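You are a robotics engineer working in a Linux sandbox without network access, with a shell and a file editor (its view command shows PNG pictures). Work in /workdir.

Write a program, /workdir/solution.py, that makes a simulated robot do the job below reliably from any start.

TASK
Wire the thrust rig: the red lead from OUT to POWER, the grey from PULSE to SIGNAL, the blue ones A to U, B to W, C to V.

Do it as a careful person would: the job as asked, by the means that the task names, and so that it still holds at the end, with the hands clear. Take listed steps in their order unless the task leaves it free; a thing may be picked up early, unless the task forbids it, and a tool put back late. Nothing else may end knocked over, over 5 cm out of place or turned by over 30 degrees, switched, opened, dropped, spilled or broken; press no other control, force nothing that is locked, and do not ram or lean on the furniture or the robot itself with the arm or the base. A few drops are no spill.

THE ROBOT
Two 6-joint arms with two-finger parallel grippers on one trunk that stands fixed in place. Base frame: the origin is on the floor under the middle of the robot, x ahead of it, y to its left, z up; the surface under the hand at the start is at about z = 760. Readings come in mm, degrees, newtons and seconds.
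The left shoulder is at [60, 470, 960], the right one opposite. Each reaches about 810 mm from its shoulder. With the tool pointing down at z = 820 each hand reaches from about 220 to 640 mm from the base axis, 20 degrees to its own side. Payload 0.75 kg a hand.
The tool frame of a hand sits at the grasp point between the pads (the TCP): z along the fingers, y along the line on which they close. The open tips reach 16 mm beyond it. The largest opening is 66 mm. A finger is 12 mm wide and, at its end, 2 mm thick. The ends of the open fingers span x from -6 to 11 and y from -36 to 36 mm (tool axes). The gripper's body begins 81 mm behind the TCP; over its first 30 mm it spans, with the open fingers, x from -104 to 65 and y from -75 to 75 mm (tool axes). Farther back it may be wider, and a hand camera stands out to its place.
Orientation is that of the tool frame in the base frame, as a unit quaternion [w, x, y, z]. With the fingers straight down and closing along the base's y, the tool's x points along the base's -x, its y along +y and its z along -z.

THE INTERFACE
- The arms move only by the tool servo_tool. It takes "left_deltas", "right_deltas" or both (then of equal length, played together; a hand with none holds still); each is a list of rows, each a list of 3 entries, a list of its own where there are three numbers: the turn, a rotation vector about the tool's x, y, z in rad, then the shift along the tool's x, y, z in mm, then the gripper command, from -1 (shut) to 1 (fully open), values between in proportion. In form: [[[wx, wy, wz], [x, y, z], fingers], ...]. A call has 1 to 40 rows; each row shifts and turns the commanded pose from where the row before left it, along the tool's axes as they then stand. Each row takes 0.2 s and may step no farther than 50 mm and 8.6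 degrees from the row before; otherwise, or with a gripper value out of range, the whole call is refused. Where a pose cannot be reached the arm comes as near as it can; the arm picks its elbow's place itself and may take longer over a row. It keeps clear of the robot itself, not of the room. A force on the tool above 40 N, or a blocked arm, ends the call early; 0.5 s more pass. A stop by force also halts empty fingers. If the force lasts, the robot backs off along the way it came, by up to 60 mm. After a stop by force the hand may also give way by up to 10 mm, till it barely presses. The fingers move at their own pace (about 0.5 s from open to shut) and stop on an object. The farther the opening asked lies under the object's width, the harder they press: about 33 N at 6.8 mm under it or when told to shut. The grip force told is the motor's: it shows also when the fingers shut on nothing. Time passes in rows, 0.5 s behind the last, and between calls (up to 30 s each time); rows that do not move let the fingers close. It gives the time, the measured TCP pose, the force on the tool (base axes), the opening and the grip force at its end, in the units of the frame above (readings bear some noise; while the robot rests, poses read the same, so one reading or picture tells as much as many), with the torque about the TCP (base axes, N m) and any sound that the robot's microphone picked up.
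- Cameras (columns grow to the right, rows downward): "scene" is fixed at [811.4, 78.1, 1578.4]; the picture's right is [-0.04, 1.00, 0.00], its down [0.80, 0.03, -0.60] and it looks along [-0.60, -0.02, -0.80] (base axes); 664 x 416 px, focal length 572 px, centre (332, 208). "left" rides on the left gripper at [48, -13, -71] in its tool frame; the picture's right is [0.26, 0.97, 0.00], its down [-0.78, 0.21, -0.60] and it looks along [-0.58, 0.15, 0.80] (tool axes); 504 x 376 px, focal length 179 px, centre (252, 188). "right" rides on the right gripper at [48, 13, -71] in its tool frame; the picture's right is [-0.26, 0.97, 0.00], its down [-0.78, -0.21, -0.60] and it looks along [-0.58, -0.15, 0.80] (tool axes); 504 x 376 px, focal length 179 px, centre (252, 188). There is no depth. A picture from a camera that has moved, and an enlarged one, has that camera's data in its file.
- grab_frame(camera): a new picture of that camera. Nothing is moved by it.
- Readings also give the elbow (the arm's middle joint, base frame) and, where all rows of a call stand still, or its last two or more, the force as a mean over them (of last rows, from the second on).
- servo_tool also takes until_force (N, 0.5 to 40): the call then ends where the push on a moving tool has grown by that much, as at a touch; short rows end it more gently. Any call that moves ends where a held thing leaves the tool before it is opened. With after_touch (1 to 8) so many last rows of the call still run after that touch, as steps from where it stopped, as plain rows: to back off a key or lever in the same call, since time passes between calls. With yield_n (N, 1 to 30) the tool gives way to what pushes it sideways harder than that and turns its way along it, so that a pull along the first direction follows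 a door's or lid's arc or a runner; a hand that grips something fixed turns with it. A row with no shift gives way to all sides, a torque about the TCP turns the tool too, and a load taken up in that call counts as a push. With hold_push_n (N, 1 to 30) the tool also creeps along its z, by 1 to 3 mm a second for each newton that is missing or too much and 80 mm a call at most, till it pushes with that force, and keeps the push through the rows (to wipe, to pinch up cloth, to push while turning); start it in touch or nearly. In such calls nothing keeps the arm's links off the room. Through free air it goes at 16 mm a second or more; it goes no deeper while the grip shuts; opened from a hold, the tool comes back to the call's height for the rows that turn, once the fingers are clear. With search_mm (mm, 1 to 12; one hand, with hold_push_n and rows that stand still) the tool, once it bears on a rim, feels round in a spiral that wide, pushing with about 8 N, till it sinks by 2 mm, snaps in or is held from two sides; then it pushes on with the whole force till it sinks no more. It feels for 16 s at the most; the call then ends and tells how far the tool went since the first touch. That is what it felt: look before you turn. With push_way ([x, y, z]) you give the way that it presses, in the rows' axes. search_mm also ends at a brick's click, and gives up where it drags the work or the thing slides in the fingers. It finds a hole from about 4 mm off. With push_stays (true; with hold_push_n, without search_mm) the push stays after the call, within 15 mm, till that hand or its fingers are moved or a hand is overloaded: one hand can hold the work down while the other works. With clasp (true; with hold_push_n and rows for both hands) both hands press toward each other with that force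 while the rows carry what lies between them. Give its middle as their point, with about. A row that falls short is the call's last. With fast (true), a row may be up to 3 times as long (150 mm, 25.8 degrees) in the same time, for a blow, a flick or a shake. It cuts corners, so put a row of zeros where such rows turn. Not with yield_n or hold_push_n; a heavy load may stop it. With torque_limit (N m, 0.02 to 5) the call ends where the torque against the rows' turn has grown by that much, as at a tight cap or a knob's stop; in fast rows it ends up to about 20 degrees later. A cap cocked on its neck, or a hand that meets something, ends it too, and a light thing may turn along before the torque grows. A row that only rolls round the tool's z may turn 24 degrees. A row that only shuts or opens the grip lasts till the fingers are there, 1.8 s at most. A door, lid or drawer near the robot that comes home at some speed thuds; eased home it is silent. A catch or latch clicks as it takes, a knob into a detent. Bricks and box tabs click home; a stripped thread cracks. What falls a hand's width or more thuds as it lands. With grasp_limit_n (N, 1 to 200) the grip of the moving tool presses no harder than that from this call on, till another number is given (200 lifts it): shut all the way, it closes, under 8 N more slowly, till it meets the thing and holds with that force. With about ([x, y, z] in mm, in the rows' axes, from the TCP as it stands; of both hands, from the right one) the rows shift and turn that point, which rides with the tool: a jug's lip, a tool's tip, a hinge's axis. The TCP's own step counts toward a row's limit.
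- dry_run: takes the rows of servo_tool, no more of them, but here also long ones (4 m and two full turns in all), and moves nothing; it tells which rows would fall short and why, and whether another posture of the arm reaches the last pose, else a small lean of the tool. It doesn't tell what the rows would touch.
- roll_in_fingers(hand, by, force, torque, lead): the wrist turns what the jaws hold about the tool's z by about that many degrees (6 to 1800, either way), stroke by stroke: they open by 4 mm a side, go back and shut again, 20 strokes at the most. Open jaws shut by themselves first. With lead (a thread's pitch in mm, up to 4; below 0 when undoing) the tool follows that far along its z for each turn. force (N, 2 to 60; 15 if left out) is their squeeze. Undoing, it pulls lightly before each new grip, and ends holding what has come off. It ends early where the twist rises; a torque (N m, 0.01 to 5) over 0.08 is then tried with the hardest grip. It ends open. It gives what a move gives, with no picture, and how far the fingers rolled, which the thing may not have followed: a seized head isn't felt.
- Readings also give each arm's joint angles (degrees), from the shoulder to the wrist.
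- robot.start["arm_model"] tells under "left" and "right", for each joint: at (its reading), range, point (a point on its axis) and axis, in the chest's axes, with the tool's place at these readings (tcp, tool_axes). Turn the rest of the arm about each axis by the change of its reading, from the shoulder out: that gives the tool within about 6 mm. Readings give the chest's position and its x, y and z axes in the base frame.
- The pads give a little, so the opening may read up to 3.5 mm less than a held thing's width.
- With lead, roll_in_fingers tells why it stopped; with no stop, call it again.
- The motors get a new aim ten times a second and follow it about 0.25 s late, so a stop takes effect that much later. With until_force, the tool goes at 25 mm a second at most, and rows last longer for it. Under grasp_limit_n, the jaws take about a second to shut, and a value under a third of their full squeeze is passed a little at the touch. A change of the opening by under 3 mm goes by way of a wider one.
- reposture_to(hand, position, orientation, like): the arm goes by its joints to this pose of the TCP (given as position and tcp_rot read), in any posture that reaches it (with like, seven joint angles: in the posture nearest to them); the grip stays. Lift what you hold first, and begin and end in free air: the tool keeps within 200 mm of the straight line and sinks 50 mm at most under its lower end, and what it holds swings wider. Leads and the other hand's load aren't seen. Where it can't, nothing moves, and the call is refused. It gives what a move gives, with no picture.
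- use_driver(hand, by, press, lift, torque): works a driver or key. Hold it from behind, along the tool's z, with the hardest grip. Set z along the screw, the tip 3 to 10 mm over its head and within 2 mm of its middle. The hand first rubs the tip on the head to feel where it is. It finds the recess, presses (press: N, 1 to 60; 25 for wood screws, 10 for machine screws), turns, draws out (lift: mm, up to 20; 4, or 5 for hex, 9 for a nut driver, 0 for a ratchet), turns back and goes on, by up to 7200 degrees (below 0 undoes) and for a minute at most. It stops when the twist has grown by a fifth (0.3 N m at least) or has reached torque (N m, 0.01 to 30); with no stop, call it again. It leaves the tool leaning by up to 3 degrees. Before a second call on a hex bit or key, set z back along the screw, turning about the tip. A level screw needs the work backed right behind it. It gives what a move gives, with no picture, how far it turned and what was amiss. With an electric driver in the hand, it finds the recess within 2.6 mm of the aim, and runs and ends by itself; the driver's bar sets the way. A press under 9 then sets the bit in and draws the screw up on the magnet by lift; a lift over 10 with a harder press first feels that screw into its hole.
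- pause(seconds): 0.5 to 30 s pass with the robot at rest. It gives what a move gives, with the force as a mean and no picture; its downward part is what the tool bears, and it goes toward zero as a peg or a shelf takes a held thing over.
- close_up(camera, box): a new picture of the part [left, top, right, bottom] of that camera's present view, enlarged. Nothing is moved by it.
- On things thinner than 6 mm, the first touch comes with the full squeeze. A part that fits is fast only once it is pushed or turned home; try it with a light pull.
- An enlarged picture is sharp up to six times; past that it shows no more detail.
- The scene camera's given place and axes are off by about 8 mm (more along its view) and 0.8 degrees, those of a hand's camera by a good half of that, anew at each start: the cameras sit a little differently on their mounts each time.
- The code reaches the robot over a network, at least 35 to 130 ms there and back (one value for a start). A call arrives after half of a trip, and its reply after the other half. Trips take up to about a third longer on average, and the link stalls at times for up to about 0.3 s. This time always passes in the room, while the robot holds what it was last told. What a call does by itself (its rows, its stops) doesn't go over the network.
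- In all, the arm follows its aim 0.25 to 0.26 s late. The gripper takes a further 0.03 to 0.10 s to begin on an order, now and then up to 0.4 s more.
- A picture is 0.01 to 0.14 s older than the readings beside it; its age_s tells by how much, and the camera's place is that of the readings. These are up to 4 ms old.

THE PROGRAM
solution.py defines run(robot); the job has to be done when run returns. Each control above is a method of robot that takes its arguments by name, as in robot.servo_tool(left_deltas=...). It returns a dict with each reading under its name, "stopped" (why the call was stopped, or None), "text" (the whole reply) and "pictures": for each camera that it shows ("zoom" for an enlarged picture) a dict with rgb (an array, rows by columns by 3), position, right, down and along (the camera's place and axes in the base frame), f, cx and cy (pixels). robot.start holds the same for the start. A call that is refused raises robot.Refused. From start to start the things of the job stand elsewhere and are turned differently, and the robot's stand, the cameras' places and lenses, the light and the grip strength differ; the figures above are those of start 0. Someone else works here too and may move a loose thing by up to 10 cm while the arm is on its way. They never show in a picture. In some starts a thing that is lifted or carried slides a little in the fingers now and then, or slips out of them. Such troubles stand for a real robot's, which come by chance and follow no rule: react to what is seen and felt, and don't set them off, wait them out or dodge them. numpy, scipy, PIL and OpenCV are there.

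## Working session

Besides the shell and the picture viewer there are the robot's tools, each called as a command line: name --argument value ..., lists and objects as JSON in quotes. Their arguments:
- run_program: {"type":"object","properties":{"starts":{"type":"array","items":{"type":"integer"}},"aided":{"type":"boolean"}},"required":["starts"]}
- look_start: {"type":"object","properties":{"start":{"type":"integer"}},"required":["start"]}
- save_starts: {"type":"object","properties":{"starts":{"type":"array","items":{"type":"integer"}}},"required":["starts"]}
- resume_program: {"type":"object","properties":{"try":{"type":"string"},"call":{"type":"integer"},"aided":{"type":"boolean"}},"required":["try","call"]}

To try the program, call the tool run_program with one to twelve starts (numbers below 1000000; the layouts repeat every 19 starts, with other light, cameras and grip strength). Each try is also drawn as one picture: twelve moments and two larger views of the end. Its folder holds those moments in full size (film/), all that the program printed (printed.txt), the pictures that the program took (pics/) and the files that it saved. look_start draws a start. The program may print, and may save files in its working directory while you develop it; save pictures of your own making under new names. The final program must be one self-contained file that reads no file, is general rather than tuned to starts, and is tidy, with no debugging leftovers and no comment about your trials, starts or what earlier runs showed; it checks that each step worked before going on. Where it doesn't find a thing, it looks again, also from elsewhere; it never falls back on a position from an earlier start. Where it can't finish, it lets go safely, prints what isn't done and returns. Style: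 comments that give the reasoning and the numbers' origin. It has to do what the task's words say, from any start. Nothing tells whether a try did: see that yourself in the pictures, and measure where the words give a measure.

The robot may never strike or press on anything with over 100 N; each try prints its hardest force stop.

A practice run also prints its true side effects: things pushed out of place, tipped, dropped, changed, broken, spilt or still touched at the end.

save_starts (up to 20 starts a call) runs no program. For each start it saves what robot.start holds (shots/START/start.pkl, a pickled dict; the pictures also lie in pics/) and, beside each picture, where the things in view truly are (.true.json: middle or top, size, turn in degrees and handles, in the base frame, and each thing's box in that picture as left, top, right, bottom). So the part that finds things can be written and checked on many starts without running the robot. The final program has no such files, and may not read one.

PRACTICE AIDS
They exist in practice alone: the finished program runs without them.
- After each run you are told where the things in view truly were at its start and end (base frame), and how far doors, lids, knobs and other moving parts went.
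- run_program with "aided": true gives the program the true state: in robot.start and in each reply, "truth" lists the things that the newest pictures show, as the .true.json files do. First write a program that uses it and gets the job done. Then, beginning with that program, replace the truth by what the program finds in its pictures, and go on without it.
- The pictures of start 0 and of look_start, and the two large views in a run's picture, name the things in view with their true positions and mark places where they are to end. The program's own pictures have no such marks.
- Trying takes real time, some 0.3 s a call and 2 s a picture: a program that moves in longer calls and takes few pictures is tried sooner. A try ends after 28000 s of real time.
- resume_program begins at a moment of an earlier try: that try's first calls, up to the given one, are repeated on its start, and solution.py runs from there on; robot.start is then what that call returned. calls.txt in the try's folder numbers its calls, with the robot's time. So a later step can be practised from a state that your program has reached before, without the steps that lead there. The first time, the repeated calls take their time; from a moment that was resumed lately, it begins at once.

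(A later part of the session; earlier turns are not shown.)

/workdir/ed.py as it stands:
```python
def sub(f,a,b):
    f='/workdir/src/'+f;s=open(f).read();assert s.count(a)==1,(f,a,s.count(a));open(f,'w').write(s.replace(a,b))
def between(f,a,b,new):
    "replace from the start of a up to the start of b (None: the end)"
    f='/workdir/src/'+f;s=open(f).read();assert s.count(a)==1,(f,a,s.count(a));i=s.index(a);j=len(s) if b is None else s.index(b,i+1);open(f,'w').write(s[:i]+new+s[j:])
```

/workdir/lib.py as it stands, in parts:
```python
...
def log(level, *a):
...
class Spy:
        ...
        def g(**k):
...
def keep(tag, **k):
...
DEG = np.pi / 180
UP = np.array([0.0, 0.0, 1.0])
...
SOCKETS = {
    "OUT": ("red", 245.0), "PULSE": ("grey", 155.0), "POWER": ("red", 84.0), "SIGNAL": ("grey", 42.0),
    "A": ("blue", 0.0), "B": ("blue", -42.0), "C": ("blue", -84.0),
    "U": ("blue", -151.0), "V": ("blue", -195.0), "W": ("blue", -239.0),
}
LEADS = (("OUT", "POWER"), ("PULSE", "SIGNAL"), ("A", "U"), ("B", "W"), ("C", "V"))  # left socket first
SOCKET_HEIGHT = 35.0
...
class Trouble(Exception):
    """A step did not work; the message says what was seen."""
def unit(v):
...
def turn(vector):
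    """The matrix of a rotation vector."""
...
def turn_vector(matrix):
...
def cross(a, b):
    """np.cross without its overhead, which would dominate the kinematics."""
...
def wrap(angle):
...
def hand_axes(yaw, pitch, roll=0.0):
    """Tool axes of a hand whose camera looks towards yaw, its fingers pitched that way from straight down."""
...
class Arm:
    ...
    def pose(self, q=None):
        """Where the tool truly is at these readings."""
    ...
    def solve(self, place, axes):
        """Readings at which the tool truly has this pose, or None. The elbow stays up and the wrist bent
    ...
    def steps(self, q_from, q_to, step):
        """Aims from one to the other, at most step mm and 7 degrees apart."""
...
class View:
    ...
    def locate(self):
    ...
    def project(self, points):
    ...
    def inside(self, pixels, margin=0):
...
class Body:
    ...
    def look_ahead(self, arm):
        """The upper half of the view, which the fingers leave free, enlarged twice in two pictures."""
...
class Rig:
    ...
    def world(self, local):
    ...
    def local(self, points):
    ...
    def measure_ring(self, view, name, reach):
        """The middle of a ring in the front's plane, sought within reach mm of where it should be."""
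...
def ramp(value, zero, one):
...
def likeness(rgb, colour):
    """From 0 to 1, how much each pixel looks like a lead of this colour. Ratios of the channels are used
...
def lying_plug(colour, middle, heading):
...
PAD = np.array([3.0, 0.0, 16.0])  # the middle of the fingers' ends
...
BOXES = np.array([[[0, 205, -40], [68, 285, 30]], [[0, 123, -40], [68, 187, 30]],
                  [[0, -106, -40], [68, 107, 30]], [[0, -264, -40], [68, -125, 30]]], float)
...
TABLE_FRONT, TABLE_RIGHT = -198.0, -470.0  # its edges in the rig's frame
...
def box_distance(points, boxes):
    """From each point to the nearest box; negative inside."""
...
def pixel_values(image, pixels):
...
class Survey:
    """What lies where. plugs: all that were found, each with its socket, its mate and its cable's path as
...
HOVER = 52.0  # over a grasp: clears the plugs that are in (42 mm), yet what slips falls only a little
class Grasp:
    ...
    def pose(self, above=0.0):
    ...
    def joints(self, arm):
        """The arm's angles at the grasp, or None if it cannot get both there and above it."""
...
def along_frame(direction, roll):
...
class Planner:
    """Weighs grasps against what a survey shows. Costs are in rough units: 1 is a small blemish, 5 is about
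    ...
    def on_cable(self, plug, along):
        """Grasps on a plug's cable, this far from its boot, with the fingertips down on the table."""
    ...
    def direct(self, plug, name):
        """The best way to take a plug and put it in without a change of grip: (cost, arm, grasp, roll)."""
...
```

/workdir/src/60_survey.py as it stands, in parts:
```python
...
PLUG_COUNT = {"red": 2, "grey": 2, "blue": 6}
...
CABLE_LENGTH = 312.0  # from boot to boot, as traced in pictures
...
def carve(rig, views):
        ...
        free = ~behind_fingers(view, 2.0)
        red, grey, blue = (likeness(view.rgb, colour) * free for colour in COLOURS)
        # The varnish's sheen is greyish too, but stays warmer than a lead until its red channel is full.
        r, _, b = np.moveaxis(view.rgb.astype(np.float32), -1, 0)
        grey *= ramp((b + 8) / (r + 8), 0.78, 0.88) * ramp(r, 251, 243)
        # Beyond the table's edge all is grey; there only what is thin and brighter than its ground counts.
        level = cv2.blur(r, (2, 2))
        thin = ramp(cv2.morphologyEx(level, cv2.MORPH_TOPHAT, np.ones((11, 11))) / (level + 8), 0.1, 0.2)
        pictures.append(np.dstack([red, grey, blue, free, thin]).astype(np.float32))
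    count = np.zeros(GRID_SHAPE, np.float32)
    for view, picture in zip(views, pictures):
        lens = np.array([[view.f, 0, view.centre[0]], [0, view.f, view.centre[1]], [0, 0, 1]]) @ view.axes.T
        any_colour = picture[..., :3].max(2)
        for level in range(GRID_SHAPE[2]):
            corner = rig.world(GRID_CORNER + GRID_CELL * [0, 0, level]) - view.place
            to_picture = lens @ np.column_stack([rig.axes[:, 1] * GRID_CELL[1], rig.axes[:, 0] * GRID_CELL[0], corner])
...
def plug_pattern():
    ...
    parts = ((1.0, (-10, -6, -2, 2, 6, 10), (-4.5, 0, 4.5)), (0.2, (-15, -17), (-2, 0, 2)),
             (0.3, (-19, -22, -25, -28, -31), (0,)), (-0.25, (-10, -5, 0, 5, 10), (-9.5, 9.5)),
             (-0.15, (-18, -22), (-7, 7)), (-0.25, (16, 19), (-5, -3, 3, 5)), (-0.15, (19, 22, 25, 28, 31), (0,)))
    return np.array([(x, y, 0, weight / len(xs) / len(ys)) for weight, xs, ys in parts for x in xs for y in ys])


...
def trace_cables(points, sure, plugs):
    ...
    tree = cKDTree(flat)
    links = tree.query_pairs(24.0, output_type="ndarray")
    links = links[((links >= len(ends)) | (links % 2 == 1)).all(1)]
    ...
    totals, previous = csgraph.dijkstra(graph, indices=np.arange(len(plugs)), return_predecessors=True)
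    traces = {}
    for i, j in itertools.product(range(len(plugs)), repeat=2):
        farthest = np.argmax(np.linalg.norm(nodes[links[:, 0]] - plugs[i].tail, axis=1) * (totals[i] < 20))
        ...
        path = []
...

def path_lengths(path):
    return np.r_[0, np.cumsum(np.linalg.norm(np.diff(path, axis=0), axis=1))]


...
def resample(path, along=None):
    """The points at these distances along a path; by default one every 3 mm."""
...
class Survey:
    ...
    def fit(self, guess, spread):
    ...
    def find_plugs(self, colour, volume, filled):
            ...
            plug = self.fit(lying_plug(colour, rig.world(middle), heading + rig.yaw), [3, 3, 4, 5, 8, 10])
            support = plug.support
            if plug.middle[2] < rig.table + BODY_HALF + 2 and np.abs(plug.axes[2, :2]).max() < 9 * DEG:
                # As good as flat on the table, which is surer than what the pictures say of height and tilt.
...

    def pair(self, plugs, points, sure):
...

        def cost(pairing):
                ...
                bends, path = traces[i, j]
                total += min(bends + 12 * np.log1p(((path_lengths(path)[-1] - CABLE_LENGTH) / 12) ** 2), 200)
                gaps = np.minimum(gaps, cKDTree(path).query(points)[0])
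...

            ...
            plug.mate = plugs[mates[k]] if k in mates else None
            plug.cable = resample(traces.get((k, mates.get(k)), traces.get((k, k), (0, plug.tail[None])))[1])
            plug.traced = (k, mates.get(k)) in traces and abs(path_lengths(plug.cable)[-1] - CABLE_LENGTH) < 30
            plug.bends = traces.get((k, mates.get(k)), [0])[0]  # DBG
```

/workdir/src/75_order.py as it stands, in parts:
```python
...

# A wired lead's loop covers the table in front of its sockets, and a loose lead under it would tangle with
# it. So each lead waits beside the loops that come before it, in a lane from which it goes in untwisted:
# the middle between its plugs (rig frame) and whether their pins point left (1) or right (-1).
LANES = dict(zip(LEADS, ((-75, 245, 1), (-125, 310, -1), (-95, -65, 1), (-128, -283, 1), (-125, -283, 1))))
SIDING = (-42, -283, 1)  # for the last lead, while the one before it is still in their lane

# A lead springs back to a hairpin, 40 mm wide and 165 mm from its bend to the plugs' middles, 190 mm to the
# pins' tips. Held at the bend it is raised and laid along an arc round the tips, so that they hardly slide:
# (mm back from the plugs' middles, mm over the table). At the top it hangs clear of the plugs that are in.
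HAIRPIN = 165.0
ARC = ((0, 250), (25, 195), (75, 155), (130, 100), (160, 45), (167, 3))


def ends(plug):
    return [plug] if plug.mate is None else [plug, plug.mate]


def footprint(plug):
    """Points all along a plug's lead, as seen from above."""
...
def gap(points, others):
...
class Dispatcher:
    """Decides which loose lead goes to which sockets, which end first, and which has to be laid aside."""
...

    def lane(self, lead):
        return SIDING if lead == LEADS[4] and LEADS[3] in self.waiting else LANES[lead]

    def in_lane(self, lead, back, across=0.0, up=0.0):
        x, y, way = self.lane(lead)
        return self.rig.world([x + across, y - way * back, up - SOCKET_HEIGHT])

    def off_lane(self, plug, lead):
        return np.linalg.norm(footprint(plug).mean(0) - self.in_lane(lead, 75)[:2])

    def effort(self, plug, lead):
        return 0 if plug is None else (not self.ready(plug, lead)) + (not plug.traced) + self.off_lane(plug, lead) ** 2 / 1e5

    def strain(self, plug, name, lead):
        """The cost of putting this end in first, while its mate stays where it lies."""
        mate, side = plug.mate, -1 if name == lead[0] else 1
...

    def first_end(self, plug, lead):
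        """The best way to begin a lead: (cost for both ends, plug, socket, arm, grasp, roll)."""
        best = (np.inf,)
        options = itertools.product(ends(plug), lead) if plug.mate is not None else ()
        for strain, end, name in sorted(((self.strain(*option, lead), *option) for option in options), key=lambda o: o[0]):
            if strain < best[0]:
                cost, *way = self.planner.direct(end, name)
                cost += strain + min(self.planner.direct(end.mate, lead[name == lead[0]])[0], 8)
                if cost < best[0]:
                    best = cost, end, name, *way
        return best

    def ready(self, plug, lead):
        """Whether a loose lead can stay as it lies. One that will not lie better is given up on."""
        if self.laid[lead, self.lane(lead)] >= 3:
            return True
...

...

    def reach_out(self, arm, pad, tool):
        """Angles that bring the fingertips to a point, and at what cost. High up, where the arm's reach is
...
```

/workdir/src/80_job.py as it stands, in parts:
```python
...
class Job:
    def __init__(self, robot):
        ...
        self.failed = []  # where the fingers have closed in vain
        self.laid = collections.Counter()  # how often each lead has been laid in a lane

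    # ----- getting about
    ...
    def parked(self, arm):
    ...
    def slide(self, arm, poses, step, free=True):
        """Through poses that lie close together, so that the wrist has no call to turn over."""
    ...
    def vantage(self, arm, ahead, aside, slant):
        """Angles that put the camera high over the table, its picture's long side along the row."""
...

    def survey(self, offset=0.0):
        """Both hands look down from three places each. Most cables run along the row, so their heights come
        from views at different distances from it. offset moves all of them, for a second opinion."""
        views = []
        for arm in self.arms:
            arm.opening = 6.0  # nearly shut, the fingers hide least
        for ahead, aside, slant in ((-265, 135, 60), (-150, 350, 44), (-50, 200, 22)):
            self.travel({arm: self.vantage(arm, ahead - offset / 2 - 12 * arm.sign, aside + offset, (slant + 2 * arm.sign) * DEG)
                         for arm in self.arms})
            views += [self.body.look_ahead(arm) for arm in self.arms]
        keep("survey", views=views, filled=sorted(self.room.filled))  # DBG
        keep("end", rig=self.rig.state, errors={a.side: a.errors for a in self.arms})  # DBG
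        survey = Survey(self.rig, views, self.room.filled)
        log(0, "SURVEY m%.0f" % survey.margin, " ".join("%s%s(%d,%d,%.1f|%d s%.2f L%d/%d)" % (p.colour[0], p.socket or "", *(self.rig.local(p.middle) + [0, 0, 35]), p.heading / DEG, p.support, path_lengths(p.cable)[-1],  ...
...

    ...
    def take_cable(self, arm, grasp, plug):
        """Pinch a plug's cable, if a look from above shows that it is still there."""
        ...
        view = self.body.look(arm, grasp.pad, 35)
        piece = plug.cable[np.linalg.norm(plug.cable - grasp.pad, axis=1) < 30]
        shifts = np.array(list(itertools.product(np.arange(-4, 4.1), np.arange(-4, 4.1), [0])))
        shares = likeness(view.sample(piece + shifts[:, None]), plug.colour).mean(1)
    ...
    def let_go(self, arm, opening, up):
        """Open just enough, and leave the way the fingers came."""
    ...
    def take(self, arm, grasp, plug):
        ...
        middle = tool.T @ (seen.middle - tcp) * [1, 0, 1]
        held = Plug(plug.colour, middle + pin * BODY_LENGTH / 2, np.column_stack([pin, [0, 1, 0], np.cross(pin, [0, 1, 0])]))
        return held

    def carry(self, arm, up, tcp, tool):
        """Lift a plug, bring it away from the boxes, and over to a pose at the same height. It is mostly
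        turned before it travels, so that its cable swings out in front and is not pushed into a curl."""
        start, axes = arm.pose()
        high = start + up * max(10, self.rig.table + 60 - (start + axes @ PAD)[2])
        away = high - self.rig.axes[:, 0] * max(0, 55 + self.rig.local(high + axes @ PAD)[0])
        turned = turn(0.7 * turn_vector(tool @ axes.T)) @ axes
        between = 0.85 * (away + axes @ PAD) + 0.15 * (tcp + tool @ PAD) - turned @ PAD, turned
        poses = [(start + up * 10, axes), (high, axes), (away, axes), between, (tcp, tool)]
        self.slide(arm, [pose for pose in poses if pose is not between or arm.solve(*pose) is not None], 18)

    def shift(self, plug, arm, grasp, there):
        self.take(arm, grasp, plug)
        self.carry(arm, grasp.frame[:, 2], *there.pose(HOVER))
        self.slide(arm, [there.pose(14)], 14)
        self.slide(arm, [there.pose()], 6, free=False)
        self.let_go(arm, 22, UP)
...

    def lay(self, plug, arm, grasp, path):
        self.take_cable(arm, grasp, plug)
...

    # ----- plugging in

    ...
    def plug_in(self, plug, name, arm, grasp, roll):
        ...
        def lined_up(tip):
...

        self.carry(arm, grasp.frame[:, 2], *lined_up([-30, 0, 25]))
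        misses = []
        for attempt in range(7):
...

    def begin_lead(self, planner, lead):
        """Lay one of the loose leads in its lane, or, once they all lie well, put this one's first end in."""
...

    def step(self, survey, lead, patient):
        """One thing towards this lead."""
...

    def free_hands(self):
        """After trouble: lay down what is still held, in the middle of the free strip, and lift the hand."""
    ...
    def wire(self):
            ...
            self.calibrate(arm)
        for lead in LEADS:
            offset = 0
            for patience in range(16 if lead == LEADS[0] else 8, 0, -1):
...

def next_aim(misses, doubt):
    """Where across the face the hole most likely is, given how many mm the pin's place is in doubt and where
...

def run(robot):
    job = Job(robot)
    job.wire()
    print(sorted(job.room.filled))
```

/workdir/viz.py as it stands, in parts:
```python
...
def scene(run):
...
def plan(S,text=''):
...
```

View /workdir/v/m.png

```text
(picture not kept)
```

```bash
cd /workdir
export OMP_NUM_THREADS=1; python3 - <<'E'
from viz import *
for r in (3,6,9):
    K,a,rig=scene('runs/014_start%d'%r)
    for s in K['survey'][:3]:
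        for v in s['views']:v.locate()
        S=Survey(rig,s['views'],s['filled']);out=[]
        sh=np.array(list(itertools.product(np.arange(-5,5.1,.5),repeat=2)))
        for v in s['views']:
          o=[]
          for half in (0,1):
            sc=0;n=0
            for c,pts in S.clouds.items():
                L=ndimage.gaussian_filter(likeness(v.rgb,c),1.5);pts=np.vstack([p.cable for p in S.plugs if p.colour==c]);px=v.project(pts);px=px[v.inside(px,6)&((px[:,0]>504)==half)];n+=len(px)
                if len(px):sc=sc+np.array([pixel_values(L,px+d).sum() for d in sh])
            o.append('%4.1f,%4.1f'%tuple(sh[np.argmax(sc)]) if n>80 else '    -    ')
          out.append(' '.join(o))
        print(r,' | '.join(out))
E
```

```text
3 -0.5, 0.0 -0.5, 0.0 |  0.0, 0.0 -1.0, 0.0 | -1.0,-1.0     -     |     -     -0.5, 0.0 | -0.5, 0.0  1.5, 0.5 | -0.5, 0.0  0.5, 0.0
3  0.0, 0.0  1.0, 0.5 | -0.5,-0.5 -1.5, 0.0 | -1.0,-1.0     -     |     -     -0.5, 0.5 | -0.5,-0.5  5.0, 0.0 | -0.5, 0.0  0.5, 0.5
3  0.0,-0.5  1.0, 0.0 | -0.5, 0.0 -1.5, 0.0 | -1.0,-0.5     -     |     -     -0.5, 0.5 | -0.5, 0.0  5.0, 0.0 | -0.5, 0.0  0.5, 0.5
6  1.0, 1.0  0.5, 1.0 | -0.5, 0.0 -1.0,-1.0 | -1.0,-0.5     -     |     -     -0.5,-0.5 |  0.0, 0.5  5.0, 0.0 |  0.0, 0.5  0.5,-0.5
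6  0.5, 0.5  0.0, 0.5 | -0.5, 0.0 -0.5,-1.0 | -1.0,-0.5     -     | -0.5,-0.5 -0.5,-1.0 |  0.0, 0.5  4.0, 0.0 | -0.5, 0.0  0.5,-0.5
6  0.5, 0.5  0.5, 0.5 |  0.5, 0.0 -0.5,-0.5 | -1.0,-0.5     -     | -0.5, 0.0  1.5,-0.5 | -0.5, 0.5  5.0, 0.0 | -0.5, 0.0     -    
9  0.0,-0.5     -     |  0.0, 0.5 -0.5, 0.5 |  0.0, 1.0     -     |     -     -0.5, 0.0 |  0.0, 0.5     -     | -0.5, 0.0 -1.0,-0.5
9 -0.5,-0.5     -     |  0.0, 0.0  0.0, 0.5 |  1.0, 1.0     -     | -0.5, 0.0  0.0, 0.0 |  0.0, 0.5     -     |  0.0, 0.5  0.0,-1.0
9 -0.5,-0.5     -     |  0.0, 0.0 -0.5, 0.5 |  1.0, 1.0     -     | -0.5, 0.0 -0.5, 0.5 |  0.0, 0.5     -     |  0.0, 0.0  0.0,-1.0
```

```bash
cd /workdir && python3 - <<'E'
from ed import *
f='60_survey.py'
between(f,"    traces = {}\n    for i, j in itertools.product(range(len(plugs)), repeat=2):","def path_lengths",'''    spans = np.linalg.norm(nodes[links[:, 1]] - nodes[links[:, 0]], axis=1)
    runs = np.tile(spans, (len(plugs), 1)) * (previous >= 0)  # from the boot to each link's end, by doubling
    back = np.where(previous >= 0, previous, np.arange(len(links)))
    for _ in range(7):
        runs, back = runs + np.take_along_axis(runs, back, 1), np.take_along_axis(back, back, 1)

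    def way_to(i, link):
        path = [nodes[links[link, 1]]]
        while previous[i, link] >= 0:
            path.append(nodes[links[link, 0]])
            link = previous[i, link]
        return np.array(path[::-1])

    traces, opposite = {}, np.roll(np.arange(len(links)), reverse)
    for i in range(len(plugs)):
        traces[i, i] = 0, way_to(i, np.argmax(np.where((totals[i] < 25) & (runs[i] < CABLE_LENGTH), runs[i], -1)))
    # Where a cable touches itself the smoothest way is a short cut. So the ways from both ends may meet in
    # any link, and their sum has to be as long as a cable.
    for i, j in itertools.combinations(range(len(plugs)), 2):
        excess = runs[i] + runs[j, opposite] - spans - CABLE_LENGTH
        through = totals[i] + totals[j, opposite] + 25 * np.log1p((excess / 15) ** 2)
        link = through.argmin()
        if through[link] < np.inf:
            path = np.vstack([way_to(i, link), way_to(j, opposite[link])[-3::-1]])
            traces[i, j], traces[j, i] = (through[link], path), (through[link], path[::-1])
    return traces


''')
sub(f,"min(bends + 12 * np.log1p(((path_lengths(path)[-1] - CABLE_LENGTH) / 12) ** 2), 200)","min(bends, 200)")
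between(f,"            plug.cable = resample(traces.get((k, mates.get(k)), traces","            plug.bends",'''            bends, path = traces.get((k, mates.get(k)), (np.inf, None))
            plug.traced = bends < 200 and abs(path_lengths(path)[-1] - CABLE_LENGTH) < 35
            plug.cable = resample(path if plug.traced else traces[k, k][1])
''')
sub(f,"tree.query_pairs(24.0","tree.query_pairs(26.0")
sub(f,"(0.3, (-19, -22, -25, -28, -31), (0,))","(0.3, (-22, -26, -30, -34, -38), (0,))")
sub(f,"(-0.15, (19, 22, 25, 28, 31), (0,))","(-0.2, (22, 26, 30, 34, 38), (0,))")
E
python3 build.py dbg; export OMP_NUM_THREADS=1; python3 ev.py 014_start{3,6,9,13,14,18} 012_start7 013_start5
python3 - <<'E'
from ed import *
f='60_survey.py'
sub(f,"        pictures.append(np.dstack([red, grey, blue, free, thin]).astype(np.float32))\n",'''        picture = np.dstack([red, grey, blue, free, thin]).astype(np.float32)
        pictures.append(np.maximum(picture, 0.5 * cv2.dilate(picture, np.ones((3, 3)))))  # poses are a pixel off
''')
E
python3 build.py dbg; python3 ev.py 014_start{3,6,9,13,14,18} 012_start7 013_start5
```

```text
014_start3 72:10/ 107:10/ 142:10/ 177:10/ 212:10/ 247:9/b 282:9/b t3.7
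014_start6 72:10/ggbb 107:10/ggbb 142:10/ggbbbb 177:10/ggbb 212:10/ggbb 247:10/ggbb 282:10/ggbb t3.2
014_start9 72:10/ggbb 107:10/ggbb 142:10/gg 167:10/gg 202:10/gg 237:10/gg 272:10/gg t3.2
014_start13 72:10/bb 107:10/ggbb 142:10/ggbb 177:10/ggbb 212:10/ggbb 227:10/rrbb 242:9/rbb t3.3
014_start14 72:10/rrbb 107:10/rrbb 142:10/rrbb 177:10/rrbb t3.8
014_start18 72:10/ 107:10/ 142:10/ t3.6
012_start7 73:10/rr 103:10/ 142:10/ 189:10/ 205:8/ 221:8/ 237:9/r t3.5
013_start5 73:10/bb 113:10/bb 153:10/bb 178:10/bb t4.0
014_start3 72:10/ 107:10/ 142:10/ 177:10/ 212:10/ 247:9/b 282:9/b t4.0
014_start6 72:10/ggbb 107:10/ggbb 142:10/ggbbbb 177:10/ggbb 212:10/ggbb 247:10/ggbb 282:10/ggbb t3.5
014_start9 72:10/ggbb 107:10/ggbb 142:10/gg 167:10/gg 202:10/gg 237:10/gg 272:10/gg t3.3
014_start13 72:10/bb 107:10/ggbb 142:10/ggbb 177:10/ggbb 212:10/ggbb 227:10/rrbb 242:9/rbb t3.7
014_start14 72:10/rrbb 107:10/rrbb 142:10/rrbb 177:10/rrbb t3.7
014_start18 72:10/ 107:10/ 142:10/ t3.2
012_start7 73:10/ 103:10/ 142:10/ 189:10/ 205:8/ 221:8/ 237:10/gg t3.9
013_start5 73:10/bb 113:10/bb 153:10/bb 178:10/bb t4.3
```

```bash
cd /workdir; export OMP_NUM_THREADS=1; python3 sv.py 012_start7 205 237 014_start13 107 014_start3 247 014_start6 212 013_start5 73 | cut -c1-360
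```

```text
205 m165 g(-164,222)0.73/L314/64 g(-128,208)0.57/L314/64 b(-164,-173)0.72/L312/38 b(-124,-180)0.59/L312/38 b(-116,43)0.58/L323/117 b(-84,20)0.57/L323/117 b(-163,-54)0.52/L312/47 b(-123,-50)0.39/L312/47 REJ b(-129,29,5)0.07
237 m156 rOUT(-12,244)0.56/L313/30 rPOWER(-12,83)0.31/L313/30 g(-164,223)0.68/L165/0 g(-130,203)0.32/L0/0 b(-164,-174)0.67/L312/37 b(-116,43)0.66/L323/109 b(-84,20)0.62/L323/109 b(-124,-180)0.61/L312/37 b(-163,-54)0.52/L313/39 b(-123,-50)0.32/L313/39 REJ r(-13,244,34)0.59
107 m52 r(-8,347)0.66/L312/80 r(26,370)0.63/L312/80 g(-141,359)0.69/L76/0 g(-76,316)0.64/L202/0 b(-42,80)0.72/L312/34 b(-134,-123)0.58/L78/213 b(-74,66)0.56/L312/34 b(-97,-137)0.53/L155/213 b(-146,-55)0.53/L313/92 b(-106,-50)0.50/L313/92 REJ
247 m16 r(-58,159)0.59/L308/43 r(-95,224)0.53/L308/43 g(-166,323)0.80/L312/22 g(-83,319)0.68/L312/22 b(-44,-5)0.75/L312/27 b(-135,-292)0.66/L312/28 b(-84,-7)0.63/L312/27 b(-22,-285)0.63/L247/0 b(-80,-288)0.50/L312/28 REJ b(-85,-310,13)0.18
212 m55 r(-114,235)0.61/L310/24 r(-36,234)0.58/L310/24 g(-141,214)0.73/L70/0 g(-106,194)0.53/L137/0 b(-128,-293)0.71/L51/225 b(-70,-379)0.71/L113/225 b(-7,-293)0.55/L309/54 b(-90,-178)0.51/L318/96 b(-73,-287)0.46/L309/54 b(-114,-161)0.39/L318/96 REJ g(-7,223,76)0.23 b(-69,-306,6)0.15
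73 m158 r(-53,366)0.58/L312/25 r(-17,349)0.57/L312/25 g(-128,166)0.63/L312/33 g(-167,172)0.61/L312/33 b(-43,6)0.65/L38/0 b(-169,-94)0.64/L311/29 b(-31,-125)0.63/L312/34 b(-129,-98)0.63/L311/29 b(-75,-18)0.60/L102/0 b(-72,-122)0.57/L312/34 REJ b(-71,-141,7)0.18
```

View /workdir/v/m.png

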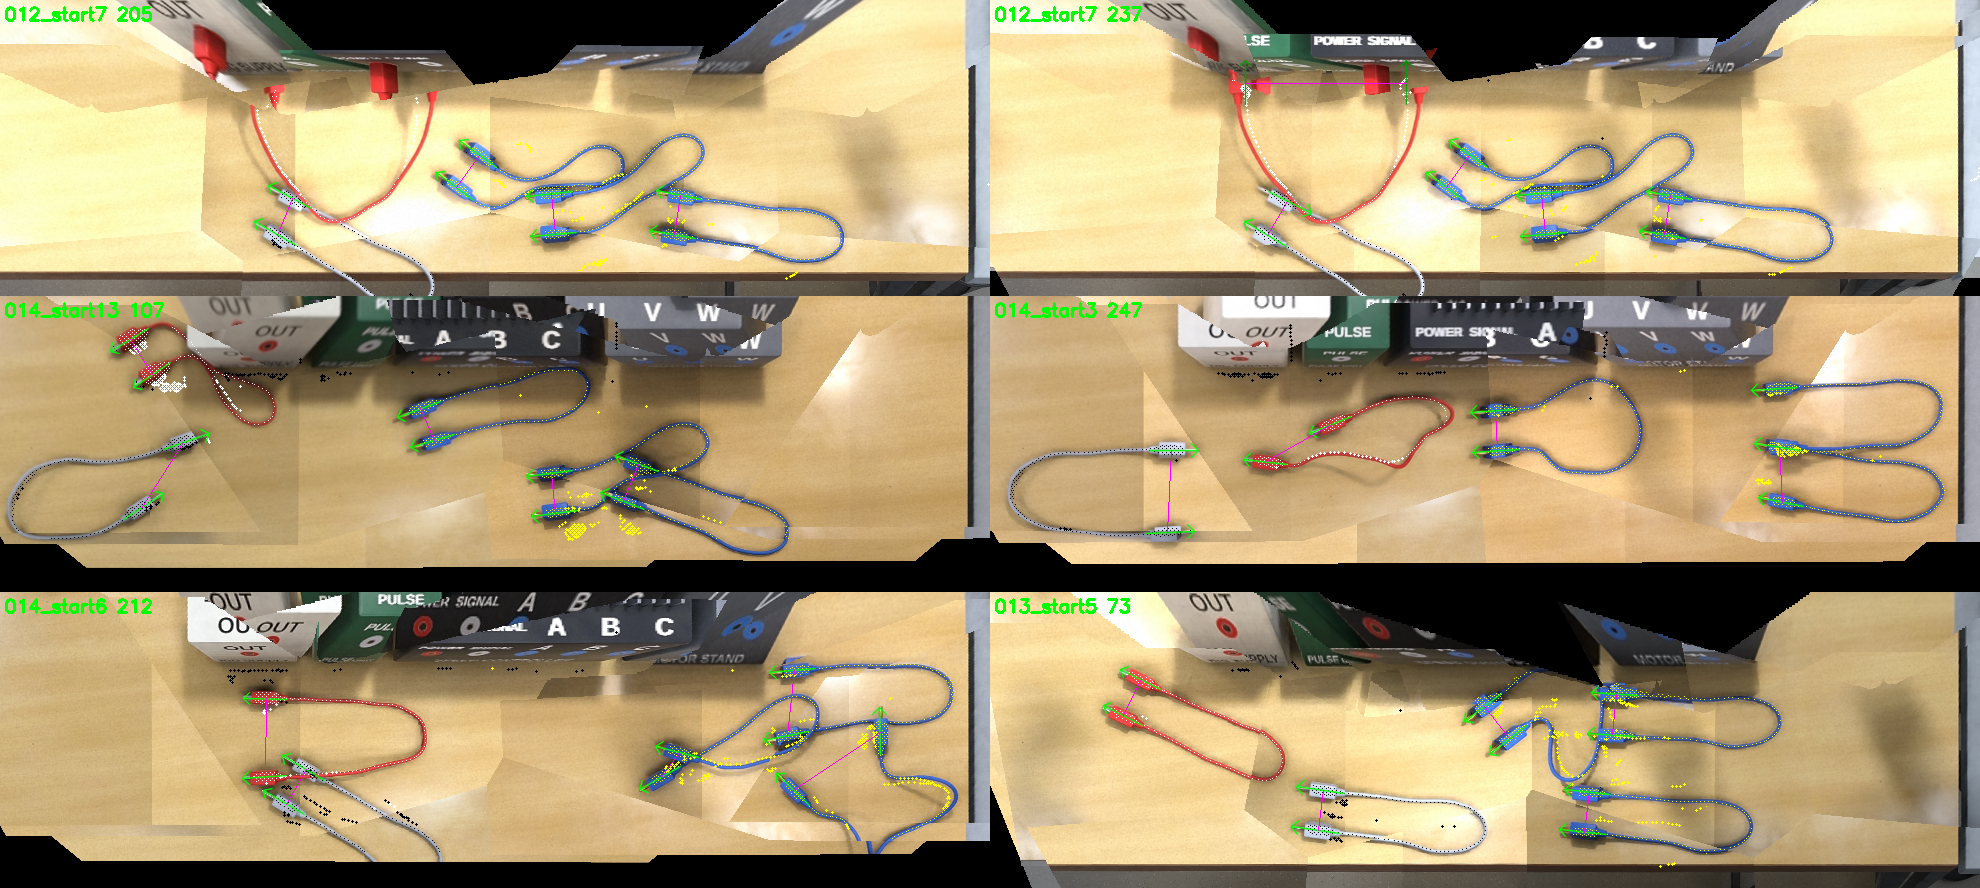

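```bash
cd /workdir && python3 - <<'E'
from ed import *
f='60_survey.py'
sub(f,"""            support = plug.support
""","""            if plug.support < 0.5:  # a metal pin can pass for a grey cable
                flipped = self.fit(lying_plug(colour, plug.middle, plug.heading + np.pi), [3, 3, 4, 5, 8, 10])
                plug = flipped if flipped.support > plug.support + 0.15 else plug
            support = plug.support
""")
f='75_order.py'
between(f,"# A wired lead's loop covers","def ends(plug)",'''# A wired lead's loop covers the table in front of its sockets, and a loose lead under it would tangle with
# it. So each lead waits beside the loops that come before it, in a lane from which it goes in untwisted:
# the middle between its plugs (rig frame) and whether their pins point left (1) or right (-1).
LANES = dict(zip(LEADS, ((-75, 190, 1), (-122, 315, -1), (-115, -45, 1), (-62, -222, 1), (-148, -288, 1))))

# A lead keeps the shape of a hairpin, 40 mm wide and 165 mm from its bend to the plugs' middles, 190 mm to
# the pins' tips. Held at the bend it is towed like a trailer. Where it would have to go plugs first, it is
# lifted instead, along an arc round the tips so that they hardly slide: (mm back from the plugs' middles,
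# mm over the table). At the top it hangs clear of the plugs that are in.
HAIRPIN = 165.0
ARC = ((0, 250), (25, 195), (75, 155), (130, 100), (160, 45), (167, 3))
TOW_HEIGHT = 17.0  # over a lying plug


''')
between(f,"    def lane(self, lead):","    def strain(",'''    def in_lane(self, lead, back, across=0.0, up=0.0):
        x, y, way = LANES[lead]
        return self.rig.world([x + across, y - way * back, up - SOCKET_HEIGHT])

    def off_lane(self, plug, lead):
        """How far a lead is from a lane; sideways counts double, as towing mends that only slowly."""
        return np.linalg.norm((footprint(plug).mean(0) - self.in_lane(lead, 75)[:2]) * [2, 1])

    def effort(self, plug, lead):
        return 0 if plug is None else self.off_lane(plug, lead) ** 2

''')
between(f,"    def ready(self","    def reach_out(",'''    def covered(self, plug, lead):
        """Whether the loop of an earlier lead that is still to be wired would come to lie on this one."""
        middles, cable = self.rig.local([end.middle for end in ends(plug)]), self.rig.local(plug.cable)
        for left, right in self.waiting[:self.waiting.index(lead)]:
            centre, half = (SOCKETS[left][1] + SOCKETS[right][1]) / 2, (SOCKETS[left][1] - SOCKETS[right][1]) / 2
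            if np.abs(middles[:, 1] - centre).min() < half + 28 or np.abs(cable[:, 1] - centre).min() < half:
                return True
        return False

    def ready(self, plug, lead):
        """Whether a loose lead can stay as it lies. One that will not lie better is given up on."""
        if self.covered(plug, lead):
            return self.laid[lead] >= 3
        return lead != self.waiting[0] or self.laid[lead] >= 2 or self.first_end(plug, lead)[0] < 3.5 + 4 * self.laid[lead]

    def touched(self, plug):
        return [other for other in self.loose if other is not plug and gap(footprint(plug), footprint(other)) < 7]

    def blocking(self, lead):
        """The other leads that lie in this one's lane."""
        lane = np.array([self.in_lane(lead, back, across)[:2] for back in range(-25, 170, 10) for across in (-20, 0, 20)])
        return [other for other, plug in self.roles.items() if other != lead and gap(lane, footprint(plug)) < 14]

    def next_to_move(self):
        """The lead that is best moved to its lane now, as (lead, arm, grasp, angles on the way), or None."""
        due = [lead for lead, plug in self.roles.items() if not self.ready(plug, lead)]
        due += [other for other in self.roles
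                if other not in due and not self.laid[other] and any(other in self.blocking(lead) for lead in due)]
        best, choice = 22.0, None
        for crowd, lead in sorted((4 * len(set(self.blocking(lead)) & set(due)) + 0.5 * len(self.touched(self.roles[lead])), lead)
                                  for lead in due):
            if crowd < best:
                cost, *way = self.move(self.roles[lead], lead)
                if crowd + cost < best and (cost < 8 or lead != self.waiting[0]):
                    best, choice = crowd + cost, (lead, *way)
        log(0, "DUE", " ".join("%s(%d,%d)" % (l[0], *self.rig.local(self.roles[l].middle)[:2]) for l in due), best) if due else None  # DBG
        return choice

    def tow_line(self, plugs, lead):
        """Where to tow a lead's bend so that its plugs come to their lane, and the way it then points."""
        x, y, way = LANES[lead]
        now = self.rig.local(plugs)
        travel = max(way * (now[1] - y), 35)
        end_y = max(now[1] - way * (travel + HAIRPIN), TABLE_RIGHT + 12)
        end_x = np.clip(x + HAIRPIN * np.clip((x - now[0]) / travel, -0.35, 0.35), TABLE_FRONT + 25, -45 if end_y > -330 else -10)
        return self.rig.world([end_x, end_y, -SOCKET_HEIGHT]), self.rig.yaw + np.arctan2(way * HAIRPIN, x - end_x)

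    def move(self, plug, lead):
        """The best way to take a lead at its bend and bring it to its lane: (cost, arm, grasp, angles)."""
        best, rig, way = (np.inf, None, None, None), self.rig, LANES[lead][2]
        plugs = np.mean([end.middle for end in ends(plug)], 0)
        plug = max(ends(plug), key=lambda end: len(end.cable))
        length = path_lengths(plug.cable)[-1]
        half = length / 2 if plug.traced else CABLE_LENGTH / 2
        before, bend, after = resample(plug.cable, half + np.array([-50, 0, 50]))
        inwards = before + after - 2 * bend if length > half + 35 else plugs - bend
        heading = np.arctan2(inwards[1], inwards[0])
        towed = way * (plugs - bend)[1] > 20 and way * (rig.local(plugs)[1] - LANES[lead][1]) > -40
        end, final = self.tow_line(plugs, lead) if towed else (None, rig.yaw + way * np.pi / 2)
        swing = wrap(final - heading)

        def stations(grasp):
            level, beside = along_frame(grasp.frame[:, 0], 0) @ hand_axes(0, grasp.pitch), (grasp.pad - bend) * [1, 1, 0]
            spin = turn(UP * swing)
            if towed:
                raised, goal = grasp.pad + TOW_HEIGHT * grasp.frame[:, 2], end + spin @ beside
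                # Sideways sooner than along, which also gets the hand away from the boxes.
                return [(raised, grasp.pose()[1])] + [
                    (raised + (goal + UP * TOW_HEIGHT - raised) * [part ** 0.5, part, part], turn(UP * swing * part) @ level)
                    for part in (0.2, 0.45, 0.7, 1)] + [(goal + UP * 3, spin @ level)]
            rise = [(np.r_[(plugs + (grasp.pad - plugs) * back / HAIRPIN)[:2], rig.table + up], level)
                    for back, up in ARC[3::-1] if rig.table + up > grasp.pad[2] + HOVER]
            return [(grasp.pad + HOVER * grasp.frame[:, 2], grasp.pose()[1])] + rise + [
                (self.in_lane(lead, back, 0, up) + spin @ beside * back / HAIRPIN, spin @ level) for back, up in ARC]

        for offset in (0, 10, -10, 22, -22, 36, -36, 55, -55, 80, -80):
            lopsided = abs(offset) / (18 if towed else 8)
            if lopsided > best[0] or not 10 < half + offset <= length - 8:
                continue
            for grasp, arm in itertools.product(self.planner.on_cable(plug, half + offset)[:6], rig.arms):
                cost = grasp.cost + lopsided
                path = [grasp.joints(arm) if cost < best[0] else None]
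                for pad, tool in stations(grasp):
                    if path[-1] is not None:
                        q, stretch = self.reach_out(arm, pad, tool)
                        path.append(q)
                        cost += stretch
                if path[-1] is not None:
                    twist = np.sort(np.abs(np.diff(np.array(path)[:, 5])))
                    if twist[-1 if towed else -2] < np.pi / 2 and cost + 0.15 * twist[-1] < best[0]:
                        best = cost + 0.15 * twist[-1], arm, grasp, path[1:]
        return best

''')
f='80_job.py'
between(f,"    def survey(self","        keep(\"survey\"",'''    def survey(self, offset=0.0):
        """Both hands look down from several places. Most cables run along the row, so their heights come from
        views at different distances from it; the last is for what hangs over the table's edge. offset moves
        all of them, for a second opinion."""
        views = []
        for arm in self.arms:
            arm.opening = 6.0  # nearly shut, the fingers hide least
        places = (-50, 200, 21), (-120, 380, 40), (-230, 310, 38), (-265, 135, 58), (-110, 150, 18)
        for ahead, aside, slant in places if offset or not self.room.filled else places[:-1]:
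            self.travel({arm: self.vantage(arm, ahead - offset / 2 - 12 * arm.sign, aside + offset, (slant + 2 * arm.sign) * DEG)
                         for arm in self.arms})
            views += [self.body.look_ahead(arm) for arm in self.arms]
''')
sub(f,"        piece = plug.cable[np.linalg.norm(plug.cable - grasp.pad, axis=1) < 30]\n","""        cable = np.vstack([end.cable for end in ends(plug)])
        piece = cable[np.linalg.norm(cable - grasp.pad, axis=1) < 30]
""")
between(f,"    def carry(self","    def shift(self",'''    def carry(self, arm, up, tcp, tool):
        """Lift a plug, bring it well away from the boxes, and over to a pose at the same height. A cable that
        is pushed curls up, so a plug that has to go backwards is mostly turned before it travels."""
        start, axes = arm.pose()
        high = start + up * max(10, self.rig.table + 60 - (start + axes @ PAD)[2])
        here, there = self.rig.local([high + axes @ PAD, tcp + tool @ PAD])
        away = high - self.rig.axes[:, 0] * max(0, 55 + here[0])
        forwards = ramp(unit(there - here) @ -axes[:, 0], -0.3, 0.6)
        turned = turn((0.7 - 0.45 * forwards) * turn_vector(tool @ axes.T)) @ axes
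        midway = here + (0.2 + 0.45 * forwards) * (there - here)
        midway[0] = min(midway[0], 0.85 * here[0], there[0])
        between = self.rig.world(midway) - turned @ PAD, turned
        poses = [(start + up * 10, axes), (high, axes), (away, axes), between, (tcp, tool)]
        self.slide(arm, [pose for pose in poses if pose is not between or arm.solve(*pose) is not None], 18)

''')
between(f,"    def lay(self","    # ----- plugging in",'''    def move_lead(self, plug, arm, grasp, path):
        self.take_cable(arm, grasp, plug)
        self.body.move({arm: path[:-1]}, 16.0)
        self.body.move({arm: path[-1]}, 10.0, free=False)
        self.let_go(arm, 16, UP)

''')
sub(f,"""        self.carry(arm, grasp.frame[:, 2], *lined_up([-30, 0, 25]))
""","""        self.carry(arm, grasp.frame[:, 2], *lined_up([-70, 0, 25]))
        self.slide(arm, [lined_up([-32, 0, 18])], 14)
""")
sub(f,"""np.cross(pin, [0, 1, 0])]))
        return held""","""np.cross(pin, [0, 1, 0])]))
        if box_distance(self.rig.local(seen.tip), BOXES) < -1:  # left half in a socket
            self.slide(arm, [(tcp - 16 * self.rig.axes[:, 0], tool)], 4)
        return held""")
between(f,"    def begin_lead(","    def step(",'''    def begin_lead(self, planner, lead, patient):
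        """Bring one of the loose leads to its lane, or, once they all lie well, put this one's first end in."""
        dispatcher = Dispatcher(planner, self.laid)
        move = dispatcher.next_to_move()
        if move is not None:
            log(0, "TOW" if len(move[3]) == 6 else "LAY", move[0][0], self.rig.local(move[2].pad)[:2], "cost", move[2].cost, move[1].side, "pitch", round(move[2].pitch / DEG))  # DBG
            self.move_lead(dispatcher.roles[move[0]], *move[1:])
            self.laid[move[0]] += 1
            return self.failed.clear()
        if lead not in dispatcher.roles:
            raise Trouble("no loose lead for %s and %s is to be seen" % lead)
        cost, plug, name = dispatcher.first_end(dispatcher.roles[lead], lead)
        log(1, "first end", cost)  # DBG
        self.work_on(planner, plug, name, patient)

    def work_on(self, planner, plug, name, patient):
        """Put a plug in, or first bring it to where it can be grasped well."""
        cost, *way = planner.direct(plug, name)
        if cost > 4:
            shift, drag = (plan(plug, self.room.filled, name) for plan in (planner.shift, planner.drag))
            log(0, "HARD", name, self.rig.local(plug.middle), cost, shift[0], drag[0], *[self.rig.local(g.pad) for w in (shift, drag) for g in w[2:] if g])  # DBG
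            if min(shift[0], drag[0]) + (2 if patient else 6) < cost:
                return self.shift(plug, *shift[1:]) if shift[0] < drag[0] else self.drag(plug, *drag[1:])
        if cost == np.inf:
            raise Trouble("the plug for %s cannot be got at" % name)
        self.plug_in(plug, name, *way)

''')
between(f,"    def step(","    def free_hands",'''    def step(self, survey, lead, patient, doubting):
        """One thing towards this lead. doubting: a survey that leaves something open is worth repeating."""
        planner = Planner(self.room, survey, self.failed)
        colour = SOCKETS[lead[0]][0]
        plugs = [plug for plug in survey.plugs if plug.colour == colour]
        if doubting and len(plugs) < PLUG_COUNT[colour]:
            raise Trouble("a %s plug is not to be seen" % colour)
        if not self.room.filled & set(lead):
            return self.begin_lead(planner, lead, patient)
        name = lead[lead[0] in self.room.filled]
        first = next((plug for plug in plugs if plug.socket in lead), None)
        # The other end is the one that the cable leads to, or else the loose plug that has no loose mate.
        loose = [plug for plug in plugs if not plug.socket]
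        single = [plug for plug in loose if not (plug.traced and plug.mate in loose)]
        if len(single) != 1 and first is not None and first.mate in loose and (first.traced or not doubting):
            single = [first.mate]
        if len(single) != 1:
            raise Trouble("it is not clear which plug is meant for %s" % name)
        self.work_on(planner, single[0], name, patient)

    def recount(self, survey):
        """Strike off a socket whose plug is gone and whose ring lies bare; returns the leads still to wire."""
        for name in self.room.filled - {plug.socket for plug in survey.plugs}:
            if any(self.rig.measure_ring(view, name, 3) is not None for view in survey.views):
                log(0, "LOST", name)  # DBG
                self.room.filled.remove(name)
        return self.unwired()

    def unwired(self):
        return [lead for lead in LEADS if not self.room.filled >= set(lead)]

''')
between(f,"        for lead in LEADS:\n            offset = 0","def next_aim",'''        troubles, steps = 0, collections.Counter()
        while troubles < 6 and steps[len(self.room.filled)] < (9 if self.room.filled else 16):
            steps[len(self.room.filled)] += 1
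            try:
                survey = self.survey(25 * (troubles % 3))
                leads = self.recount(survey)
                if not leads:
                    break
                self.step(survey, leads[0], not self.room.filled or steps[len(self.room.filled)] < 5, troubles < 1)
                troubles = 0
            except Trouble as trouble:
                log(0, "TROUBLE", trouble)  # DBG
                troubles, self.last_trouble = troubles + 1, trouble
                self.free_hands()


''')
between(f,"def run(robot):",None,'''def run(robot):
    job = Job(robot)
    try:
        job.wire()
    except Trouble as trouble:
        job.last_trouble = trouble
    with contextlib.suppress(Trouble):
        job.travel({arm: job.parked(arm) for arm in job.arms})
    if job.unwired():
        print("Not wired: %s. Last trouble: %s." % (", ".join(map(" to ".join, job.unwired())), job.last_trouble))
    else:
        print("All five leads are wired.")
''')
sub(f,"        self.laid = collections.Counter()  # how often each lead has been laid in a lane\n","        self.laid = collections.Counter()  # how often each lead has been brought to its lane\n        self.last_trouble = None\n")
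f='75_order.py'
between(f,"    def first_end(","    def covered(",'''    def first_end(self, plug, lead):
        """The best way to begin a lead: (cost for both ends, plug, socket)."""
        if plug.mate is None:
            return 20, plug, lead[0]
        best, options = (np.inf, None, None), itertools.product(ends(plug), lead)
        for strain, end, name in sorted(((self.strain(*option, lead), *option) for option in options), key=lambda o: o[0]):
            if strain < best[0]:
                # An end that cannot be taken as it lies can be moved first, which bounds its cost.
                first, second = self.planner.direct(end, name), self.planner.direct(end.mate, lead[name == lead[0]])
                cost = strain + min(first[0], 10) + 0.7 * min(second[0], 8)
                if cost < best[0]:
                    best = cost, end, name
        return best

''')
E
python3 build.py dbg; cat pl.py
```

```text
"""pl.py run call ... : what the dispatcher would do after these surveys"""
import sys
from viz import *
for a in sys.argv[1:]:
    if 'start' in a:K,arms,rig=scene('runs/'+a);run=a;continue
    s=[s for s in K['survey'] if s['call']<=int(a)][-1]
    for v in s['views']:v.locate()
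    t=time.time();S=Survey(rig,s['views'],s['filled']);t1=time.time();room=Room(rig);room.filled=set(s['filled']);P=Planner(room,S,[]);D=Dispatcher(P,collections.Counter());m=D.next_to_lay()
    print(run,a,'%.1f %.1fs'%(t1-t,time.time()-t1),sum(p.traced for p in S.plugs),LOG and LOG.pop()[1].replace('array',''),m and (m[0],m[1].side,rig.local(m[2].pad)))
```

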